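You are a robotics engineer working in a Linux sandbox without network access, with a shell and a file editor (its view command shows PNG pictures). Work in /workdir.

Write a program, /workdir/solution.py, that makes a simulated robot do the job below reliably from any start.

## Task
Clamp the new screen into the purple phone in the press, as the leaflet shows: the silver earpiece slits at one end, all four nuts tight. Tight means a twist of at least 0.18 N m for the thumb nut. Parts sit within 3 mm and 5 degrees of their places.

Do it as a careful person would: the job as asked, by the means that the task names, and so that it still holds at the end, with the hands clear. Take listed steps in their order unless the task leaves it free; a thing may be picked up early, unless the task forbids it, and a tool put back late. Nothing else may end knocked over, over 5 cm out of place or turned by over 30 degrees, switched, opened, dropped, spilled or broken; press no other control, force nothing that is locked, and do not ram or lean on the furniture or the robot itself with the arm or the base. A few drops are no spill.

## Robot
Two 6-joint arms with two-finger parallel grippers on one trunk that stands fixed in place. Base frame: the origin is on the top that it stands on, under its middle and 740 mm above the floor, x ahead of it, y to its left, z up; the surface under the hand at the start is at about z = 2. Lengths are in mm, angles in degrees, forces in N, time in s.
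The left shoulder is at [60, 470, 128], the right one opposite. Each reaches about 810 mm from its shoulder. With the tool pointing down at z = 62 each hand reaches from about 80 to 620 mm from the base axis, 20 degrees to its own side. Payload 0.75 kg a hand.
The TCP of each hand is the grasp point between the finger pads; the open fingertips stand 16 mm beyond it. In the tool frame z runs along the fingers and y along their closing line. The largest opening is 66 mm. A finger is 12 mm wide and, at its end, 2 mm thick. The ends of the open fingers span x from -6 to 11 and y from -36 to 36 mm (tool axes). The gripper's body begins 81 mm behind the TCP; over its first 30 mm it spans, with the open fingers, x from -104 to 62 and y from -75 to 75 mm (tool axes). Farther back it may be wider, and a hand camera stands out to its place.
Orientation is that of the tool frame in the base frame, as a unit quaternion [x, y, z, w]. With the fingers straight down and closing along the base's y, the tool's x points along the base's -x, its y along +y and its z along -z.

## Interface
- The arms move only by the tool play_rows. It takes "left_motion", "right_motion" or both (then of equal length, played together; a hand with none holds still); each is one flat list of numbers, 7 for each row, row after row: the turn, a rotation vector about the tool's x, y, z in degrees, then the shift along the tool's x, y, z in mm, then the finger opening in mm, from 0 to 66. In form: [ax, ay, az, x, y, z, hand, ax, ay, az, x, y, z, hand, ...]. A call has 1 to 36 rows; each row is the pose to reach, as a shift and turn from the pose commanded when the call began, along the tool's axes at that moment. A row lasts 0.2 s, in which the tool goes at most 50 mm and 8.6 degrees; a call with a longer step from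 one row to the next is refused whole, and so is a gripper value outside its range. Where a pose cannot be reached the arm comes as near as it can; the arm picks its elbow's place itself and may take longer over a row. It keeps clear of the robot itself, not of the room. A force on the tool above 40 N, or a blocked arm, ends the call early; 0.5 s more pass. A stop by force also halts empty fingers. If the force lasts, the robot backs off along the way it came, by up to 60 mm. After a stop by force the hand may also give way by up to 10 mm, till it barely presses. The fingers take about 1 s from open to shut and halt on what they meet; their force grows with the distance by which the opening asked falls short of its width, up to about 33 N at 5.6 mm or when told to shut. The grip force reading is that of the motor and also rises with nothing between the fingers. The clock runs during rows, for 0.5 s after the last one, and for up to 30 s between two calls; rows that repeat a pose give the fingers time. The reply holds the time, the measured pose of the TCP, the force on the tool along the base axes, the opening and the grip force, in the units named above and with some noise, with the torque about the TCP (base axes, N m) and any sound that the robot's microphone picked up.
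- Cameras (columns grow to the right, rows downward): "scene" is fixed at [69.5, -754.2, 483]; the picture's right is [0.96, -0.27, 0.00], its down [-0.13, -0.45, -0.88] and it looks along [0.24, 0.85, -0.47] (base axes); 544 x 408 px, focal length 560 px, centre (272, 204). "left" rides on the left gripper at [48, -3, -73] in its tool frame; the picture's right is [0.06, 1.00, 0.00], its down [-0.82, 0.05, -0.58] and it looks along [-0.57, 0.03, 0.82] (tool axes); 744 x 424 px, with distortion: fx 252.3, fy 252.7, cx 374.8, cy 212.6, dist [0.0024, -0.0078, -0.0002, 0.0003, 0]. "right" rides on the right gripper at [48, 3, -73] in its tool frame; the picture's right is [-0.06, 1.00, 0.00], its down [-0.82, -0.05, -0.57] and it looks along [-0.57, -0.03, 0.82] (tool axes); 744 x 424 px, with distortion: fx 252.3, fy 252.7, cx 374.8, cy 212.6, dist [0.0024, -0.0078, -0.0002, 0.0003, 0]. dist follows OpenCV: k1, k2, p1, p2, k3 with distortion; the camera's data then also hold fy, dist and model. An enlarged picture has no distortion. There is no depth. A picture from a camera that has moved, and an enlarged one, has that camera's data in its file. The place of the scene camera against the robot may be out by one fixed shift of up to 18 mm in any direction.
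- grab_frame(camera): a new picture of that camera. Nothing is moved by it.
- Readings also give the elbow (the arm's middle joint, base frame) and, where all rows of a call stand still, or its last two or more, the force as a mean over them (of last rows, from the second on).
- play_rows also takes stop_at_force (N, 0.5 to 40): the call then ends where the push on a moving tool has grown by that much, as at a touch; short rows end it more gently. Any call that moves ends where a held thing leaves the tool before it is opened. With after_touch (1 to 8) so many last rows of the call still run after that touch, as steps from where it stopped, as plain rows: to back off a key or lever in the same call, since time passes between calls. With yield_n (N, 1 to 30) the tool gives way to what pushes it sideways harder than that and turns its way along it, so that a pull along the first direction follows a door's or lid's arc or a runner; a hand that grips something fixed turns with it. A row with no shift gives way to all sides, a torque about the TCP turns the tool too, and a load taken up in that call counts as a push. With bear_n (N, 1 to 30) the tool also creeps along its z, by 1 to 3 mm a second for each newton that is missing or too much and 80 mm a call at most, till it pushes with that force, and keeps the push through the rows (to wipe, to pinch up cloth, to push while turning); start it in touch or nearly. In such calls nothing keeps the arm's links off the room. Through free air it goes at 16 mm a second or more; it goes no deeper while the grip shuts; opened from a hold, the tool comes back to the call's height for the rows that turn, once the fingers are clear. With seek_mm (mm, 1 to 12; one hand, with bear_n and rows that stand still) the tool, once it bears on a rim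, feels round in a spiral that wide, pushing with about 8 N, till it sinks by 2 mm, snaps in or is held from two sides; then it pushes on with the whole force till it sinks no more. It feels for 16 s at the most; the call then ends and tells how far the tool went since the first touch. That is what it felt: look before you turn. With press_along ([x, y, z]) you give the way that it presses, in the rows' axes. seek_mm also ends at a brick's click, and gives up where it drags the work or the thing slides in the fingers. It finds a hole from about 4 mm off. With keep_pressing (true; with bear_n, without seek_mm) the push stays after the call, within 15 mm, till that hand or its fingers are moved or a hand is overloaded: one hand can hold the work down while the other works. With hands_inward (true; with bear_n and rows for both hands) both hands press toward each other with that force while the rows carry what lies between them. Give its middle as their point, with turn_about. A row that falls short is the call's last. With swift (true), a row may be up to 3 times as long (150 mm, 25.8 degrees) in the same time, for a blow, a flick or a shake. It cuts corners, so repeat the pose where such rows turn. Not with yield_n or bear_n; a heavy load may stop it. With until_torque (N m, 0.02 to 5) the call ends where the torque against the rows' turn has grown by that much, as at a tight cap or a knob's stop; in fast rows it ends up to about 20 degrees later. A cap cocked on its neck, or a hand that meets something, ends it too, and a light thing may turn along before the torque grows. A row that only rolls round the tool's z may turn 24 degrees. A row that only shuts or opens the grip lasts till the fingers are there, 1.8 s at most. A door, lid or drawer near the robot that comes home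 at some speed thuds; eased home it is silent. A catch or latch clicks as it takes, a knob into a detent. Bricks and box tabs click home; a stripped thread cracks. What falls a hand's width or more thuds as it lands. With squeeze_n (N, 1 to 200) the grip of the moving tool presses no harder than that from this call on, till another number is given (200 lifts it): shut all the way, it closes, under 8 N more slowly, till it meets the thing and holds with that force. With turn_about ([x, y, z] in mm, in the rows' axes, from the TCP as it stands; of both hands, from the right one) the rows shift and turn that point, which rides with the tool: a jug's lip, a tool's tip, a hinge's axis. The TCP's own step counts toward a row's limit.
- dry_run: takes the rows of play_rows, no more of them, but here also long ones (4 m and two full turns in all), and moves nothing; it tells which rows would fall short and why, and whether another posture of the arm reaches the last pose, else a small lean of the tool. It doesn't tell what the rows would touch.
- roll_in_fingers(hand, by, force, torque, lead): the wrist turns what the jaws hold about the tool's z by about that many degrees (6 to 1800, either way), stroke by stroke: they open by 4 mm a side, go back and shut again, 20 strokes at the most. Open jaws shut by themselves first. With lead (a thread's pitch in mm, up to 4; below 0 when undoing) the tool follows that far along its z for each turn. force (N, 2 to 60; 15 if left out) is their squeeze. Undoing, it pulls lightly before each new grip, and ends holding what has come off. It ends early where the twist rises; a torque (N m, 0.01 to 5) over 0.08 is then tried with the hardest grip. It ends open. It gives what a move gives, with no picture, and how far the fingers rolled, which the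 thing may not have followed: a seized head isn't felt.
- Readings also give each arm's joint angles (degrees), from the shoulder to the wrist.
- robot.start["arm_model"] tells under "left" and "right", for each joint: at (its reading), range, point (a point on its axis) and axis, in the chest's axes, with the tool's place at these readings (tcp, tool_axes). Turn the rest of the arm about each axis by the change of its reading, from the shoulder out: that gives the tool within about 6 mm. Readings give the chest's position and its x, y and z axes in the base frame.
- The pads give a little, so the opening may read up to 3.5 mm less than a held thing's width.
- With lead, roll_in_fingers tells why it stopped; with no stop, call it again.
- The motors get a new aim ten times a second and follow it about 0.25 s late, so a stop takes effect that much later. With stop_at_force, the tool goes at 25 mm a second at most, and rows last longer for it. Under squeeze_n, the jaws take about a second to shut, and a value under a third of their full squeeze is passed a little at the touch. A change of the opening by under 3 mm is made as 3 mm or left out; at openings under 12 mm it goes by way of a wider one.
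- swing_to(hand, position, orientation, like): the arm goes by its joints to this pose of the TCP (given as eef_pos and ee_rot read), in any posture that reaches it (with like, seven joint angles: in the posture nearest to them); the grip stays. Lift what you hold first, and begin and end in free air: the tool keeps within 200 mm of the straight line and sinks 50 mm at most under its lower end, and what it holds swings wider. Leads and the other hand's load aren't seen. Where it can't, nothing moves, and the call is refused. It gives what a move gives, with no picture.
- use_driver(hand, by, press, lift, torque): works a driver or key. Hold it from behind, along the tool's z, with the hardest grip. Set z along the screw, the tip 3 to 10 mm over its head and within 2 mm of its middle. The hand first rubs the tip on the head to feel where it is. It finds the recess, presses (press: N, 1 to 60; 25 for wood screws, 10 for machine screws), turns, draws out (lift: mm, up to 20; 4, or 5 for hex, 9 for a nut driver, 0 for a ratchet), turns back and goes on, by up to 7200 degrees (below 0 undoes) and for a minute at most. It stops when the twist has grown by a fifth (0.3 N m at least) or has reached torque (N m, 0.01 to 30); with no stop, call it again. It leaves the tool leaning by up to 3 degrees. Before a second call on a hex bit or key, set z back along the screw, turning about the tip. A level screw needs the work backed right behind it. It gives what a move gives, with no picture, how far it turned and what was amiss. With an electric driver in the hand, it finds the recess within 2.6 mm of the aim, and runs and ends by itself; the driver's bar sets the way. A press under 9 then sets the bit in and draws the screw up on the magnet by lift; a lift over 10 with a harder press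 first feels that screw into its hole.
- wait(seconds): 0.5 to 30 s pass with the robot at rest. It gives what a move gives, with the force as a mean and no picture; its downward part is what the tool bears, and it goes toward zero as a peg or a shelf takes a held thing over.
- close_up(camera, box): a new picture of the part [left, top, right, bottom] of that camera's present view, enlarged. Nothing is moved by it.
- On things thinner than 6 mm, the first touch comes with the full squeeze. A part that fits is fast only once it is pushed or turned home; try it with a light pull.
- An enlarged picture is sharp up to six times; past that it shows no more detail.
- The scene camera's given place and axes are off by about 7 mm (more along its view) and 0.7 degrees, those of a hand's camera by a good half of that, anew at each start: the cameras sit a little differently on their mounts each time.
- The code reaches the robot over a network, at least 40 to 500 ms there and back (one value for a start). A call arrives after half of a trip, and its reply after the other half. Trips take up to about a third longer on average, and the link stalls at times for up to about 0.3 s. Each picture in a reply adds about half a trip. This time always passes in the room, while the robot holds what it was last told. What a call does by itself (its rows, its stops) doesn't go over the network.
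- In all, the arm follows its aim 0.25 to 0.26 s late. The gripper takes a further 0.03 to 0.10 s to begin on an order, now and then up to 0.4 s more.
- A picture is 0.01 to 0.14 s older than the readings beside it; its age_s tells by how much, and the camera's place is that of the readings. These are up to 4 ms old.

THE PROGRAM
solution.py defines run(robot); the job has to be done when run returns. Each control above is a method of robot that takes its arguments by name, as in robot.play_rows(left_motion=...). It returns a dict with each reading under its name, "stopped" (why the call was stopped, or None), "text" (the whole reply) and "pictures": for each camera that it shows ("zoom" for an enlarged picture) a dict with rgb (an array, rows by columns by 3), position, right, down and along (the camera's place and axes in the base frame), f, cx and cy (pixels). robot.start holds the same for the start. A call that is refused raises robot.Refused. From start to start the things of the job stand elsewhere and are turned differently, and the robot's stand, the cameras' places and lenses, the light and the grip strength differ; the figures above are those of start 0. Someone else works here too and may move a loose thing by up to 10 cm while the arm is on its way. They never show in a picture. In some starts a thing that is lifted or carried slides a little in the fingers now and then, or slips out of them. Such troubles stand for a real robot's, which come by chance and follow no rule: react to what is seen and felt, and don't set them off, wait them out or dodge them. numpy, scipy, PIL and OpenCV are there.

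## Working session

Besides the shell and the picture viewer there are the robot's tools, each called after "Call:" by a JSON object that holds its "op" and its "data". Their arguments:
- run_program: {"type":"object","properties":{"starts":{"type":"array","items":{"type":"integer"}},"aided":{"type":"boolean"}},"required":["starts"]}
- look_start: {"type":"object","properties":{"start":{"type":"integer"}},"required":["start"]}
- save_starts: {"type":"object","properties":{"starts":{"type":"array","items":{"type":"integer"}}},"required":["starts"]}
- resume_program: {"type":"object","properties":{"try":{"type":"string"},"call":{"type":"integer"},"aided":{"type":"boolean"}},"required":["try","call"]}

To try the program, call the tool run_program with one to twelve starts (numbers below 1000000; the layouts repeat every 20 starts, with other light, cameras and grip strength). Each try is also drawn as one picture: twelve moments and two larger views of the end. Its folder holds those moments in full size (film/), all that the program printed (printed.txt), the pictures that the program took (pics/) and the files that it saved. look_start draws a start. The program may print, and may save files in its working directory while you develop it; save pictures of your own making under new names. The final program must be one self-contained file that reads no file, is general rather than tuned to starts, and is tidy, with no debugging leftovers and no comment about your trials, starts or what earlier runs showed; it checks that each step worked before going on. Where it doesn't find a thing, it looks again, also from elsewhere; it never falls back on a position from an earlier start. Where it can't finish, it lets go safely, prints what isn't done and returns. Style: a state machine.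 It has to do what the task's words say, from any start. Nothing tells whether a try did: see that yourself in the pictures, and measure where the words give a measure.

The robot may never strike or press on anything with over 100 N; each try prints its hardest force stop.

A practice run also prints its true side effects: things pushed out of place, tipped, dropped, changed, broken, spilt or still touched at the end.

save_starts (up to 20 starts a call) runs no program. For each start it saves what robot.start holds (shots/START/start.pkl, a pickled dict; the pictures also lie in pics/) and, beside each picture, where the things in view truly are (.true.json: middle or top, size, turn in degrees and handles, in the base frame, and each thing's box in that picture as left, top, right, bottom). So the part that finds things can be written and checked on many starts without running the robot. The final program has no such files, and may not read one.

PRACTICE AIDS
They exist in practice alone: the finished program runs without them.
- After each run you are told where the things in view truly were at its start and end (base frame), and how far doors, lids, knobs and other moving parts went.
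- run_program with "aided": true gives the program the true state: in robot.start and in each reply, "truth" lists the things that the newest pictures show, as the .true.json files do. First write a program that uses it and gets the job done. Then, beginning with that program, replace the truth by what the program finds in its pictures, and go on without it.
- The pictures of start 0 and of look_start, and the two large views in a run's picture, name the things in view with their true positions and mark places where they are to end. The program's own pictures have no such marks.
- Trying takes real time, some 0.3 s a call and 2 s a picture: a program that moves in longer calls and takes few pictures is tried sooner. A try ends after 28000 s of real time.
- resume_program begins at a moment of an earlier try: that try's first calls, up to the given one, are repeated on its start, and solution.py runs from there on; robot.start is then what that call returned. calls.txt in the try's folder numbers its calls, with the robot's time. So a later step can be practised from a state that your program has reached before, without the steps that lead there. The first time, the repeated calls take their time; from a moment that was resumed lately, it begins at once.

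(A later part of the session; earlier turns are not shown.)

```bash
cd /workdir && cat src/h_job.py src/e_parts.py
```

```text
# ---------------------------------------------------------------------------------------------
# The job
# ---------------------------------------------------------------------------------------------

MOST_SETBACKS = 30

# Views of the press for an arm's calibration: bearing from the shoulder's side, distance, height.
PRESS_VIEWS = ((0, 150, 260), (0, 215, 140), (55, 150, 150), (125, 70, 150), (0, 60, 125), (-55, 140, 150), (-125, 70, 190))
SURVEY_SPOTS = ((-20, 240), (150, 240), (160, 60), (160, -90), (150, -230), (-20, -230), (-90, 0))


class Job:
    """The state machine. Each state is a method that returns the next one, or None at the end."""

    def __init__(self, robot):
        self.robot = robot
        self.arms = [Arm(robot, 'left'), Arm(robot, 'right')]
        self.bench = Bench(self.arms, flat(250, 60, PRESS_TOP))
        self.sightings, self.carry, self.holding = [], None, False
        self.calibrated, self.setbacks, self.searches = False, 0, 0

    def run(self, state=None):
        state = state or self.prepare
        while state:
            try:
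                state = state()
            except (Setback, self.robot.Refused) as trouble:
                print(f'Setback in {state.__name__}: {trouble}')
                self.setbacks += 1
                state = self.recover if self.setbacks < MOST_SETBACKS else None

    # Getting to know the bench

    def prepare(self):
        for arm in self.arms:
            rest = arm.joints_for(self.bench.resting_pose(arm))
            arm.follow(np.linspace(arm.q, rest, 12)[1:])
        for arm in self.arms:
            for opening in (40, 60, 24, 50):
                arm.set_fingers(opening)
                if arm.find_fingers():
                    break
            else:
                raise Setback(f'the {arm.name} camera does not show the fingers')
        return self.measure_arms

    def measure_arms(self):
        for arm in self.arms:
            self.bench.take_over(arm)
            arm.opening, overviews = WIDEST, []
            for bearing, distance, height in PRESS_VIEWS:
                found = sum(sighting[0] is arm for sighting in self.sightings)
                self.view_press(arm, bearing, distance, height if found else 260)
                self.sight_press(arm, 3 * found + 1 if self.sightings else 0)
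                if height > 180:
                    overviews.append(arm.shoot())
            if sum(sighting[0] is arm for sighting in self.sightings) < 5:
                raise Setback(f'the {arm.name} camera has not seen the press often enough')
            self.bench.balance(arm, overviews)
        self.calibrated = True
        return self.survey

    def view_press(self, arm, bearing, distance, height):
        centre = self.bench.origin
        toward = np.degrees(np.arctan2(*(centre - arm.shoulder)[1::-1])) + bearing * arm.side
        lean = np.clip(np.degrees(np.arctan2(distance + 40, height + 70)) - 20, -15, 25)
        hand = hand_down(centre + rz(toward) @ (-distance, 0, height), toward, lean)
        self.bench.travel(arm, self.bench.nearest_allowed(arm, hand))

    def sight_press(self, arm, sureness):
        """Looks for the press, the more widely the less sure its place is, and improves the calibration."""
        radius, turn, rise = (160, 12, 24) if sureness == 0 else (60, 12, 24) if sureness == 1 else (30, 4, 12)
        press = self.bench.press
        shot = arm.shoot(apply(press, list(itertools.product((-70 - radius, 70 + radius), (-100 - radius, 100 + radius), (0,)))))
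        guesses = [press @ flat(z=z, yaw=yaw) for z in range(-rise, rise + 1, 12) for yaw in range(-turn, turn + 1, 4)]
        for _, guess in match(shot, PRESS, guesses, radius, 3)[:10]:
            fit = Fit([shot], PRESS, guess, (4, 4, 4, 20, 20, 20), reaches=(10, 6, 4, 2))
            if fit.quality > 0.75 and fit.count > 70 and fit.share('line') > 0.5:
                doubt = np.linalg.inv(fit.information + 1e-6 * np.eye(6)) + np.diag([0.04] * 3 + [0.2] * 3) ** 2
                weights = np.linalg.cholesky(np.linalg.inv(doubt)).T
                self.sightings.append((arm, arm.q, inverse(shot.camera) @ fit.frame, weights))
                self.bench.press = calibrate(self.arms, self.sightings, press)
                return

    def survey(self):
        for spot in SURVEY_SPOTS:
            if any(self.bench.missing(kind) > 0 for kind in LEAFLET_ORDER):
                self.bench.look_over(self.bench.origin + (*spot, 0), (0, 70, -70)[self.searches % 3])
        self.searches += 1
        return self.choose

    # One trip of a part

    def choose(self):
        kind = next((kind for kind in LEAFLET_ORDER if self.bench.open_places(kind)), None)
        if kind is None:
            return self.finish
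        if not self.bench.loose(kind):
            if self.searches > 6:
                print(f'Not done: no {kind.name} was found.')
                return self.finish
            return self.survey
        self.carry = next_carry(self.bench, kind)
        if self.carry is None:
            print(f'Not done: no way to bring the {kind.name} to its place.')
            return self.finish
        return self.approach

    def approach(self):
        arm, part, kind = self.carry.arm, self.carry.part, self.carry.part.kind
        self.bench.take_over(arm)
        arm.opening = min(kind.width + FINGER_ROOM, WIDEST)
        over_top = kind.shape.points[:, 2].max() - kind.tips
        self.bench.travel(arm, self.bench.nearest_allowed(arm, raised(self.taking_pose(), over_top + 40)))
        for radius, turn, height in ((14, 12, over_top + 5), (4, 3, 0)):
            shot = arm.shoot(kind.box(part.frame, radius + 4))
            shot.solids = PRESS.solids_at(self.bench.press) + self.bench.solids(self.bench.press, without=part)
            fit = locate(shot, kind, part.frame, radius, turn)
            if fit.quality < 0.55:
                self.bench.parts.remove(part)
                self.bench.look_over(part.frame[:3, 3])
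                return self.choose
            part.frame = fit.frame
            arm.move(raised(self.taking_pose(), height), pace=8, free=height > 0)
        return self.grasp

    def taking_pose(self):
        return levelled(self.carry.part.frame) @ self.carry.grip

    def grasp(self):
        arm, kind = self.carry.arm, self.carry.part.kind
        arm.settle(self.taking_pose(), 0.6, tries=3)
        if arm.hand[2, 3] > self.taking_pose()[2, 3] + 2:
            raise Setback(f'the fingers did not get down beside the {kind.name}')
        arm.set_fingers(0, squeeze_n=kind.squeeze)
        if not kind.width - 5 < arm.width < kind.width + 2.5:
            raise Setback(f'the fingers did not close on the {kind.name}')
        self.holding = True
        arm.move(self.bench.nearest_allowed(arm, raised(arm.hand, 20)), pace=6)
        return self.bring

    def bring(self):
        arm, kind = self.carry.arm, self.carry.part.kind
        hand = self.bench.press @ self.carry.goal @ self.carry.grip
        self.bench.travel(arm, self.bench.nearest_allowed(arm, raised(hand, kind.entry + 25)))
        return self.align

    def see_grip(self):
        """Finds anew how the part lies in the fingers. Returns the part's pose."""
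        arm, kind = self.carry.arm, self.carry.part.kind
        expected = inverse(self.carry.grip)
        shot = arm.shoot(kind.box(arm.hand @ expected, 6), gap=kind.width)
        fit = locate(shot, kind, arm.hand @ expected, 5, 0, (2, 2, 2, 2, 2, 2))
        if fit.quality < 0.5:
            raise Setback(f'the {kind.name} is not seen in the fingers')
        self.carry.grip = inverse(fit.frame) @ arm.hand
        return fit.frame

    def see_press(self, arm, hiding=(), gap=None):
        """The press's pose as this arm's camera sees it from here."""
        shot = arm.shoot(gap=gap)
        shot.solids = self.bench.solids(self.bench.press, without=self.carry.part, margin=1) + list(hiding)
        fit = Fit([shot], PRESS, self.bench.press, (0.4, 0.4, 0.4, 2, 2, 2))
        if fit.quality < 0.5:
            raise Setback('the press is not seen where it stood')
        return fit.frame

    def align(self):
        arm, kind = self.carry.arm, self.carry.part.kind
        for height in (kind.entry + 8, kind.entry + 3):
            held = self.see_grip()
            press = self.see_press(arm, kind.shape.solids_at(held, 1.5), kind.width)
            self.target = press @ self.carry.goal @ self.carry.grip
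            arm.settle(raised(self.target, height), 0.8 if height > kind.entry + 4 else 0.45)
        return self.insert

    def insert(self):
        arm, kind = self.carry.arm, self.carry.part.kind
        arm.move(raised(self.target, max(kind.entry - 4, 0)), pace=3, free=False)
        if kind.entry > 4:
            arm.move(self.target, pace=4, free=False)
        return self.release

    def release(self):
        arm, part, kind = self.carry.arm, self.carry.part, self.carry.part.kind
        arm.set_fingers(kind.width + 8)
        self.holding = False
        part.frame = arm.hand @ inverse(self.carry.grip)
        arm.move(self.bench.nearest_allowed(arm, raised(arm.hand, kind.shape.points[:, 2].max() + 15)), pace=8)
        return self.inspect

    def inspect(self):
        arm, part, kind = self.carry.arm, self.carry.part, self.carry.part.kind
        shot = arm.shoot(kind.box(part.frame, 10))
        fit = locate(shot, kind, part.frame, 6, 6)
        part.frame = fit.frame
        if self.carry.place is not None:
            press = self.see_press(arm, kind.shape.solids_at(fit.frame, 1))
            part.frame, part.place = inverse(press) @ fit.frame, self.carry.place
            print(kind.name, 'is in', gap_between(part.frame, self.carry.goal).round(2))
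        return self.choose

    def recover(self):
        return None

    def finish(self):
        for arm in self.arms:
            self.bench.park(arm)


def run(robot):
    Job(robot).run()
# ---------------------------------------------------------------------------------------------
# The press and the parts. The press's frame lies in the middle of its top face, y along its length.
# ---------------------------------------------------------------------------------------------

PRESS_TOP, BOLT_TOP = 18.0, 49.65
CORNERS = ((1, 1), (-1, 1), (-1, -1), (1, -1))
BOLTS = [(46.0 * x, 32.0 * y) for x, y in CORNERS]
PEGS = [(37.8 * x, 70.8 * y) for x, y in CORNERS]


def press_shape():
    shape = Shape().prism(rounded(129.5, 199.5, 5.3, steps=3), -15.5, -0.7, 6)
    shape.ring(rounded(59.67, 125.46, 6.3, steps=3), 0, 4, 'line')
    for bolt, peg in zip(BOLTS, PEGS):
        shape.ring(polygon(2.08, 10, bolt), BOLT_TOP, 2, 'mark', 'bolt').solid(polygon(2.9, 8, bolt), 0, 48)
        shape.walls(polygon(3.02, 24, bolt), 35, 47.3, 3, 'bolt').ring(rounded(3.73, 3.73, 0, peg), 8.7, 1.5, 'mark', 'peg')
    return shape


def stop_shape():
    outline = np.array([(7.0, 7), (-20, 7), (-20, -7), (-7, -7), (-7, -20), (7, -20)])
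    shape = Shape((-6.5, -6.5, 11)).ring(outline, 11, 1.5).ring(outline, 0, 3, 'foot')
    shape.ring(rounded(6.63, 6.63, 0), 11, 1.5, 'mark')
    return shape.solid(rounded(27, 14, 0, (-6.5, 0)), 0, 11).solid(rounded(14, 27, 0, (0, -6.5)), 0, 11)


def slab_shape(length, width, height, radius):
    return Shape((0, 0, height)).prism(rounded(length, width, radius), 0, height, 3)


def phone_shape():
    outline = rounded(126, 60.1, 7.2)
    shape = Shape((0, 0, 8)).ring(outline, 8, 3).ring(outline, 1.9, 4, 'foot').solid(outline, 0, 5.6)
    shape.ring(rounded(66, 43.6, 2, (-6.45, 0), 1), 5.8, 4, 'mark')
    return shape.ring(rounded(4.15, 18, 2, (54.37, 0), 2), 5.8, 2, 'mark', 'slit')


def screen_shape():
    return slab_shape(123, 56.9, 3, 5.8).ring(rounded(4.2, 18.5, 2, (54.3, 0), 2), 3, 2, 'mark', 'slit')


def plate_shape():
    outline, knob = rounded(120, 116, 0), polygon(16, 24)
    shape = Shape((0, 0, 10)).ring(outline, 10, 5).ring(outline, 0, 5, 'foot')
    for x, y in BOLTS:
        shape.ring(polygon(4.2, 12, (y, x)), 10, 3, 'mark')
    return shape.ring(knob, 33.5, 4).ring(knob, 19, 4, 'foot').solid(knob, 19, 33.5)


def ring_shape(radius, sides, bottom, top, hole):
    outline = polygon(radius, sides)
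    shape = Shape((0, 0, top)).prism(outline, bottom, top, 1.3).walls(outline, bottom + 1, top - 1, 2)
    return shape.ring(polygon(hole, 20), top, 2, 'mark')


def yellow(view):
    red, green, blue = cv2.split(view)
    return (blue < 0.5 * red) & (green > 0.55 * red) & (red > 60)


def red(view):
    return (view[..., 0] > 1.8 * view[..., 1]) & (view[..., 0] > 50)


def blue(view):
    return (view[..., 2] > 1.6 * view[..., 0]) & (view[..., 2] > 60)


def dark(view):
    return view.max(2) < 100


def pierced(view):
    """Small dark spots in something white."""
    filled = cv2.morphologyEx(view[..., 2], cv2.MORPH_CLOSE, np.ones((7, 7), np.uint8))
    return (filled > 135) & (view[..., 2] < 0.62 * filled)


class Kind:
    """One kind of part: how it looks, how it is held and where it goes.

    sign: (test of the colour, height, least and most area) of the patch by which it is spotted.
    period: the turn after which it fits its place again.
    holds: (x, y, yaw) of the grips; tips: how far over its underside the fingertips go.
    places: its poses in the press; entry: how far over its place it meets what guides it.
    """

    def __init__(self, name, shape, sign, period, holds, width, tips, places, entry, squeeze=20, lean=20):
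        self.name, self.shape, self.sign, self.period = name, shape, sign, period
        self.width, self.tips, self.places, self.entry, self.squeeze = width, tips, places, entry, squeeze
        self.round = period < 90
        self.grips = [(hand_down((x, y, tips + 0.12 * abs(tilt)), yaw, tilt), abs(tilt))
                      for x, y, yaw in holds for tilt in (0, 4, -4, 10, -10, 20, -20) if abs(tilt) <= lean]

    def turned(self, frame, yaw):
        """The frame turned about the middle of the shape."""
        return frame @ flat(*self.shape.middle, yaw) @ flat(*-self.shape.middle)

    def box(self, frame, margin):
        """The corners of a box round the part."""
        low, high = self.shape.points.min(0), self.shape.points.max(0)
        return apply(frame, list(itertools.product(*zip(low - (margin, margin, 0), high + (margin, margin, 0)))))


ACROSS = [(0, 0, 0), (0, 0, 180)]
ALL_ROUND = [(0, 0, yaw) for yaw in range(0, 360, 30)]
STOP = Kind('corner stop', stop_shape(), (yellow, 11, 200, 2200), 360,
            [(0, -6.5, 0), (0, -6.5, 180), (-6.5, 0, 90), (-6.5, 0, 270)], 27, 3.0,
            [flat(*peg, 0, 90 * k) for k, peg in enumerate(PEGS)], 9.0)
BASE_PAD = Kind('base pad', slab_shape(125, 59, 5, 6.7), (red, 10, 4500, 12000), 180,
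                ACROSS, 59, 1.0, [flat(yaw=-90)], 11.0, squeeze=12, lean=10)
PHONE = Kind('phone', phone_shape(), (dark, 8, 1700, 4200), 360,
             ACROSS, 60, 2.5, [flat(z=5, yaw=-90)], 6.0, lean=10)
SCREEN = Kind('screen', screen_shape(), (dark, 10, 3500, 11000), 360,
              ACROSS, 57, 1.0, [flat(z=10.8, yaw=-90)], 2.2, squeeze=12, lean=4)
TOP_PAD = Kind('top pad', slab_shape(120, 55.9, 8, 6.75), (blue, 10, 4500, 12000), 180,
               ACROSS, 56, 2.5, [flat(z=13.8, yaw=-90)], 2.0, squeeze=12)
PLATE = Kind('pressure plate', plate_shape(), (dark, 32, 550, 1900), 180,
             ALL_ROUND, 32, 20.0, [flat(z=21.8, yaw=-90)], BOLT_TOP - 21.8, squeeze=30)
SPACER = Kind('spacer', ring_shape(9, 20, 0, 10, 3.64), (pierced, 12, 8, 110), 30,
              ALL_ROUND, 18, 2.5, [flat(*bolt, 31.8) for bolt in BOLTS], BOLT_TOP - 31.8)
NUT = Kind('thumb nut', ring_shape(13, 12, 4, 14, 3.35), STOP.sign, 30,
           ALL_ROUND, 25, 4.5, [flat(*bolt, 41.8) for bolt in BOLTS], BOLT_TOP - 41.8)
LEAFLET_ORDER = (STOP, BASE_PAD, PHONE, SCREEN, TOP_PAD, PLATE, SPACER, NUT)
PRESS = press_shape()


class Part:
    """A part that has been found. Once it is in the press, its frame is kept in the press's frame."""

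    def __init__(self, kind, frame):
        self.kind, self.frame, self.place = kind, frame, None

    def frame_in(self, press):
        return self.frame if self.place is None else press @ self.frame

    def covers(self, spot, press, margin):
        local, points = apply(inverse(self.frame_in(press)), spot)[:2], self.kind.shape.points[:, :2]
        return ((local > points.min(0) - margin) & (local < points.max(0) + margin)).all()


def locate(shot, kind, guess, radius, turn, spread=(4, 4, 6, 4, 4, 4)):
    """Finds a part within radius and turn of a guess. Returns the best fit, which may be a poor one."""
    small = kind.shape.radius < 30
    step = 6 if small else 3
    reach = min(turn, kind.period / 2)
    guesses = [kind.turned(guess, yaw) for yaw in step * np.arange(-(reach // step), reach // step + 1)]
    matches = match(shot, kind.shape, guesses, radius, 0.6 if small else 1.2)
    starts = [frame for _, frame in matches[:3]]
    if turn > 90 and 'slit' in kind.shape.group:
        starts.append(kind.turned(starts[0], 180))
    return max((Fit([shot], kind.shape, start, spread) for start in starts), key=lambda fit: fit.count * fit.quality)
```

```bash
cd /workdir && cat src/b_shapes.py src/c_vision.py
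```

```text
# ---------------------------------------------------------------------------------------------
# Shapes: the edges that a camera can see of a thing, and the solids that hide what lies behind
# ---------------------------------------------------------------------------------------------

UP = np.array([0.0, 0.0, 1.0])


def rounded(length, width, radius, centre=(0, 0), steps=4):
    """Outline of a rectangle with round corners, counter-clockwise."""
    corners = []
    for k, (sx, sy) in enumerate(((1, 1), (-1, 1), (-1, -1), (1, -1))):
        for angle in np.radians(90 * k + np.linspace(0, 90, steps + 1 if radius else 1)):
            corners.append((sx * (length / 2 - radius) + radius * np.cos(angle),
                            sy * (width / 2 - radius) + radius * np.sin(angle)))
    return np.array(corners) + centre


def polygon(radius, sides, centre=(0, 0)):
    """Outline of a regular polygon with a flat side facing x."""
    angles = (np.arange(sides) + 0.5) * 2 * np.pi / sides
    return radius * np.c_[np.cos(angles), np.sin(angles)] + centre


class Shape:
    """Edge points, each with the normals of its two faces, and convex solids."""

    def __init__(self, middle=(0, 0, 0)):
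        self.middle = np.array(middle, float)
        self.points, self.tangents, self.faces = np.zeros((0, 3)), np.zeros((0, 3)), np.zeros((0, 2, 3))
        self.line, self.rim_only, self.group = np.zeros(0, bool), np.zeros(0, bool), np.zeros(0, 'U8')
        self.solids = []

    def edge(self, start, end, faces, spacing, group='', line=False, rim_only=False):
        start, end = np.array(start, float), np.array(end, float)
        count = max(1, int(np.linalg.norm(end - start) / spacing))
        shares = (np.arange(count) + 0.5) / count
        self.points = np.r_[self.points, start + shares[:, None] * (end - start)]
        self.tangents = np.r_[self.tangents, [unit(end - start)] * count]
        self.faces = np.r_[self.faces, [faces] * count]
        self.line = np.r_[self.line, [line] * count]
        self.rim_only = np.r_[self.rim_only, [rim_only] * count]
        self.group = np.r_[self.group, [group] * count]
        return self

    def ring(self, outline, height, spacing, kind='top', group=''):
        """Edges round an outline: the 'top' or 'foot' of a prism, a 'mark' on a face or a drawn 'line'."""
        for a, b in zip(outline, np.roll(outline, -1, 0)):
            if np.linalg.norm(b - a) > 0.01:
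                side = unit(np.array([b[1] - a[1], a[0] - b[0], 0]))
                faces = {'top': (UP, side), 'foot': (side, side)}.get(kind, (UP, UP))
                self.edge((*a, height), (*b, height), faces, spacing, group or kind, line=kind == 'line')
        return self

    def walls(self, outline, bottom, top, spacing, group='wall'):
        """The upright edges of a prism, which count where they are its outline in the picture."""
        sides = np.roll(outline, -1, 0) - outline
        normals = unit(np.c_[sides[:, 1], -sides[:, 0], 0 * sides[:, 0]])
        for corner, faces in zip(outline, zip(np.roll(normals, 1, 0), normals)):
            self.edge((*corner, bottom), (*corner, top), faces, spacing, group, rim_only=True)
        return self

    def solid(self, outline, bottom, top):
        sides = np.roll(outline, -1, 0) - outline
        normals = unit(np.c_[sides[:, 1], -sides[:, 0], 0 * sides[:, 0]])
        offsets = (normals[:, :2] * outline).sum(1)
        self.solids.append((np.r_[normals, [UP, -UP]], np.r_[offsets, top, -bottom] - 0.05))
        return self

    def prism(self, outline, bottom, top, spacing):
        return self.ring(outline, top, spacing).ring(outline, bottom, spacing, 'foot').solid(outline, bottom, top)

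    @property
    def radius(self):
        return np.linalg.norm(self.points - self.middle, axis=1).max()

    def visible_from(self, eye):
        facing = np.einsum('nfk,nk->nf', self.faces, unit(eye - self.points))
        seen = np.where(self.rim_only, facing[:, 0] * facing[:, 1] < 0, facing.max(1) > 0.08)
        seen[seen] = ~hidden(self.points[seen], eye, self.solids)
        return seen

    def solids_at(self, frame, margin=0.0):
        turned = [(normals @ frame[:3, :3].T, offsets) for normals, offsets in self.solids]
        return [(normals, offsets + normals @ frame[:3, 3] + margin) for normals, offsets in turned]


# ---------------------------------------------------------------------------------------------
# Pictures, and fitting shapes to them
# ---------------------------------------------------------------------------------------------

class Shot:
    """One picture, white-balanced and free of distortion, with the camera's pose in the world."""

    def __init__(self, picture, gain, camera):
        self.f, self.centre = picture['f'], np.array([picture['cx'], picture['cy']])
        rgb = picture['rgb']
        if picture.get('dist') is not None:
            lens = np.array([[self.f, 0, picture['cx']], [0, picture['fy'], picture['cy']], [0, 0, 1]])
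            ideal = lens.copy()
            ideal[1, 1] = self.f
            rgb = cv2.undistort(rgb, lens, np.array(picture['dist'], float), None, ideal)
        self.image = cv2.GaussianBlur(rgb.astype(np.float32) * np.float32(gain), (0, 0), 0.7)
        self.size = np.array(rgb.shape[1::-1])
        self.camera = camera
        self.masked = np.zeros(rgb.shape[:2], np.uint8)
        self.solids = []

    @property
    def eye(self):
        return self.camera[:3, 3]

    def pixels(self, points):
        local = apply(inverse(self.camera), points)
        return self.f * local[..., :2] / np.maximum(local[..., 2:], 1.0) + self.centre

    def on_level(self, pixels, height):
        rays = np.c_[(np.atleast_2d(pixels) - self.centre) / self.f, np.ones(len(np.atleast_2d(pixels)))]
        rays = rays @ self.camera[:3, :3].T
        return self.eye + rays * ((height - self.eye[2]) / np.minimum(rays[:, 2], -1e-3))[:, None]

    def mask(self, corners):
        cv2.fillPoly(self.masked, [np.round(np.clip(corners, -2e4, 2e4)).astype(np.int32)], 1)

    def shows(self, points, margin=4):
        """Which of the points lie in the picture, behind neither a finger nor a known solid."""
        pixels = self.pixels(points)
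        shown = ((pixels >= margin) & (pixels < self.size - margin - 1)).all(1)
        column, row = np.round(np.clip(pixels, 0, self.size - 1)).astype(int).T
        return shown & (self.masked[row, column] == 0) & ~hidden(points, self.eye, self.solids)

    def colours(self, pixels):
        pixels = np.clip(pixels, -1e3, 1e4).astype(np.float32)
        grid = pixels.reshape(len(pixels), -1, 2)
        found = cv2.remap(self.image, grid[..., 0], grid[..., 1], cv2.INTER_LINEAR, borderMode=cv2.BORDER_REPLICATE)
        return found.reshape(*pixels.shape[:-1], 3)

    def from_above(self, middle, half, grain):
        """The level of `middle` seen from straight above, half cells of grain mm to each side of it.

        Returns the picture and which of its cells are known; columns follow x and rows follow y.
        """
        cells = (np.arange(2 * half + 1) - half) * grain
        x, y = np.meshgrid(middle[0] + cells, middle[1] + cells)
        points = np.dstack([x, y, np.full_like(x, middle[2])])
        pixels = self.pixels(points).astype(np.float32).clip(-1e3, 1e4)
        span = grain * self.f / max(apply(inverse(self.camera), middle)[2], 50.0)
        source = cv2.GaussianBlur(self.image, (0, 0), 0.4 * span) if span > 1.5 else self.image
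        view = cv2.remap(source, pixels[..., 0], pixels[..., 1], cv2.INTER_LINEAR, borderMode=cv2.BORDER_REPLICATE)
        unknown = cv2.remap(self.masked, pixels[..., 0], pixels[..., 1], cv2.INTER_NEAREST, borderValue=1)
        return view, (unknown == 0) & (apply(inverse(self.camera), points)[..., 2] > 1)


EDGE_CONTRAST = 12.0


def hidden(points, eye, solids):
    """Which points lie behind one of the convex solids, each given as (normals, offsets)."""
    result = np.zeros(len(points), bool)
    sight = eye - points
    start = points + 0.3 * unit(sight)
    for normals, offsets in solids:
        room, rate = offsets - start @ normals.T, sight @ normals.T
        reach = room / np.where(np.abs(rate) < 1e-9, 1e-9, rate)
        enter = np.where(rate < 0, reach, 0).max(1).clip(0)
        leave = np.where(rate >= 0, reach, 1).min(1).clip(None, 1)
        result |= enter < leave
    return result


class Trace:
    """The edge points of a shape that a shot should show when the shape has a given pose."""

    def __init__(self, shot, shape, frame):
        eye = apply(inverse(frame), shot.eye)
        keep = shape.visible_from(eye)
        keep[keep] = shot.shows(apply(frame, shape.points[keep]))
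        self.shot, self.points, self.line = shot, shape.points[keep], shape.line[keep]
        self.group = shape.group[keep]
        self.pixels = shot.pixels(apply(frame, self.points))
        along = unit(shot.pixels(apply(frame, self.points + 0.05 * shape.tangents[keep])) - self.pixels)
        self.normals = np.c_[along[:, 1], -along[:, 0]]

    def search(self, reach):
        """Looks across each edge point for the nearest clear edge or bright line."""
        count = len(self.points)
        self.offset, self.found = np.zeros(count), np.zeros(count, bool)
        if not count:
            return self
        steps = np.arange(-reach - 3, reach + 4)
        along = np.c_[-self.normals[:, 1], self.normals[:, 0]]
        across = self.pixels[:, None] + self.normals[:, None] * steps[:, None]
        profile = sum(self.shot.colours(across + side * along[:, None]) for side in (-1.5, 0, 1.5)) / 3
        grey = profile.mean(2)
        response = np.where(self.line[:, None], 2 * grey[:, 2:-2] - grey[:, :-4] - grey[:, 4:],
                            np.linalg.norm(profile[:, 1:-3] - profile[:, 3:-1], axis=2)).clip(0)
        before, here, after = response[:, :-2], response[:, 1:-1], response[:, 2:]
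        steps = steps[3:-3]
        merit = here / (here + 2 * EDGE_CONTRAST) * np.exp(-0.5 * (steps / (0.9 * reach)) ** 2)
        best = np.argmax(merit * ((here >= before) & (here >= after)), 1)
        a, b, c = (values[np.arange(count), best] for values in (before, here, after))
        self.offset = steps[best] + np.clip(0.5 * (a - c) / np.minimum(a - 2 * b + c, -1e-6), -1, 1)
        self.found = (b > 0.5 * EDGE_CONTRAST) & (b >= a) & (b >= c)
        return self

    def equations(self, frame):
        """Misfit in pixels of each found edge, and its change with a step of the frame."""
        shot, normals = self.shot, self.normals[self.found]
        arms = self.points[self.found] @ frame[:3, :3].T
        local = apply(inverse(shot.camera), arms + frame[:3, 3])
        depth = np.maximum(local[:, 2:], 1.0)
        ideal = local[:, :2] / depth
        misfit = ((shot.f * ideal + shot.centre - self.pixels[self.found]) * normals).sum(1) - self.offset[self.found]
        slope = np.c_[normals, -(normals * ideal).sum(1)] * shot.f / depth @ shot.camera[:3, :3].T
        return misfit, np.c_[np.radians(np.cross(arms, slope)), slope]


class Fit:
    """A shape's pose refined on the edges in some shots; spread tells how far off the guess may be."""

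    def __init__(self, shots, shape, guess, spread, start=None, reaches=(8, 4, 2)):
        self.frame = guess if start is None else start
        prior = np.diag(1 / np.asarray(spread, float) ** 2)
        for reach in reaches:
            traces = [Trace(shot, shape, self.frame).search(reach) for shot in shots]
            for sweep in range(4):
                misfit, slopes = (np.concatenate(part) for part in zip(*(t.equations(self.frame) for t in traces)))
                weight = 1 / (1 + (misfit / max(reach / (1.5 + sweep), 0.5)) ** 2) ** 2
                self.information = slopes.T @ (weight[:, None] * slopes)
                pull = slopes.T @ (weight * misfit) + prior @ gap_between(self.frame, guess)
                self.frame = nudged(self.frame, -np.linalg.solve(self.information + prior, pull))
        traces = [Trace(shot, shape, self.frame).search(2) for shot in shots]
        self.good = np.concatenate([t.found & (np.abs(t.offset) < 1.0) for t in traces])
        self.group = np.concatenate([t.group for t in traces])
        self.count = int(self.good.sum())
        self.quality = self.count / max(len(self.good), 12)
        self.spread = np.sqrt(np.diag(np.linalg.inv(self.information + prior)))

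    def share(self, group):
        chosen = self.group == group
        return self.good[chosen].sum() / max(chosen.sum(), 1)


def match(shot, shape, guesses, radius, grain):
    """Slides each guessed pose level, by up to radius in steps of grain, to where its edges show best.

    Returns (score, pose) for each guess, the best first.
    """
    middle = apply(guesses[0], shape.middle)
    span = int(np.ceil(radius / grain))
    half = int(1.3 * shape.radius / grain) + span + 4
    view, known = shot.from_above(middle, half, grain)
    known = cv2.erode(known.astype(np.uint8), np.ones((3, 3), np.uint8))
    du, dv = (cv2.Sobel(view, cv2.CV_32F, *order) / 4 for order in ((1, 0), (0, 1)))
    uu, vv, uv = (du * du).sum(2), (dv * dv).sum(2), (du * dv).sum(2)
    slopes = np.dstack([uu - vv, 2 * uv]) * (known / (uu + vv + EDGE_CONTRAST ** 2))[..., None]
    slopes, known = (np.lib.stride_tricks.sliding_window_view(a, (2 * span + 1,) * 2, (0, 1)) for a in (slopes, known))

    def on_level(points):
        sight = points - shot.eye
        return (shot.eye + sight * ((middle[2] - shot.eye[2]) / sight[:, 2:]))[:, :2]

    results = []
    for guess in guesses:
        keep = shape.visible_from(apply(inverse(guess), shot.eye)) & ~shape.line
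        keep[keep] = ~hidden(apply(guess, shape.points[keep]), shot.eye, shot.solids)
        spots = on_level(apply(guess, shape.points[keep]))
        along = unit(on_level(apply(guess, shape.points[keep] + 0.05 * shape.tangents[keep])) - spots)
        column, row = (np.round((spots - middle[:2]) / grain).astype(int) + half - span).clip(0, 2 * (half - span)).T
        doubled = np.c_[along[:, 1] ** 2 - along[:, 0] ** 2, -2 * along[:, 0] * along[:, 1]].astype(np.float32)
        votes = np.einsum('nk,nkij->nij', doubled, slopes[row, column]).clip(0)
        scores = (votes ** 2).sum(0) / (0.7 * known[row, column].sum(0) + 0.3 * len(row) + 1)
        best = np.unravel_index(np.argmax(scores), scores.shape)
        stretch = (apply(guess, shape.middle)[2] - shot.eye[2]) / (middle[2] - shot.eye[2])
        results.append((scores[best], flat(*((np.array(best[::-1]) - span) * grain * stretch)) @ guess))
    return sorted(results, key=lambda result: -result[0])
```

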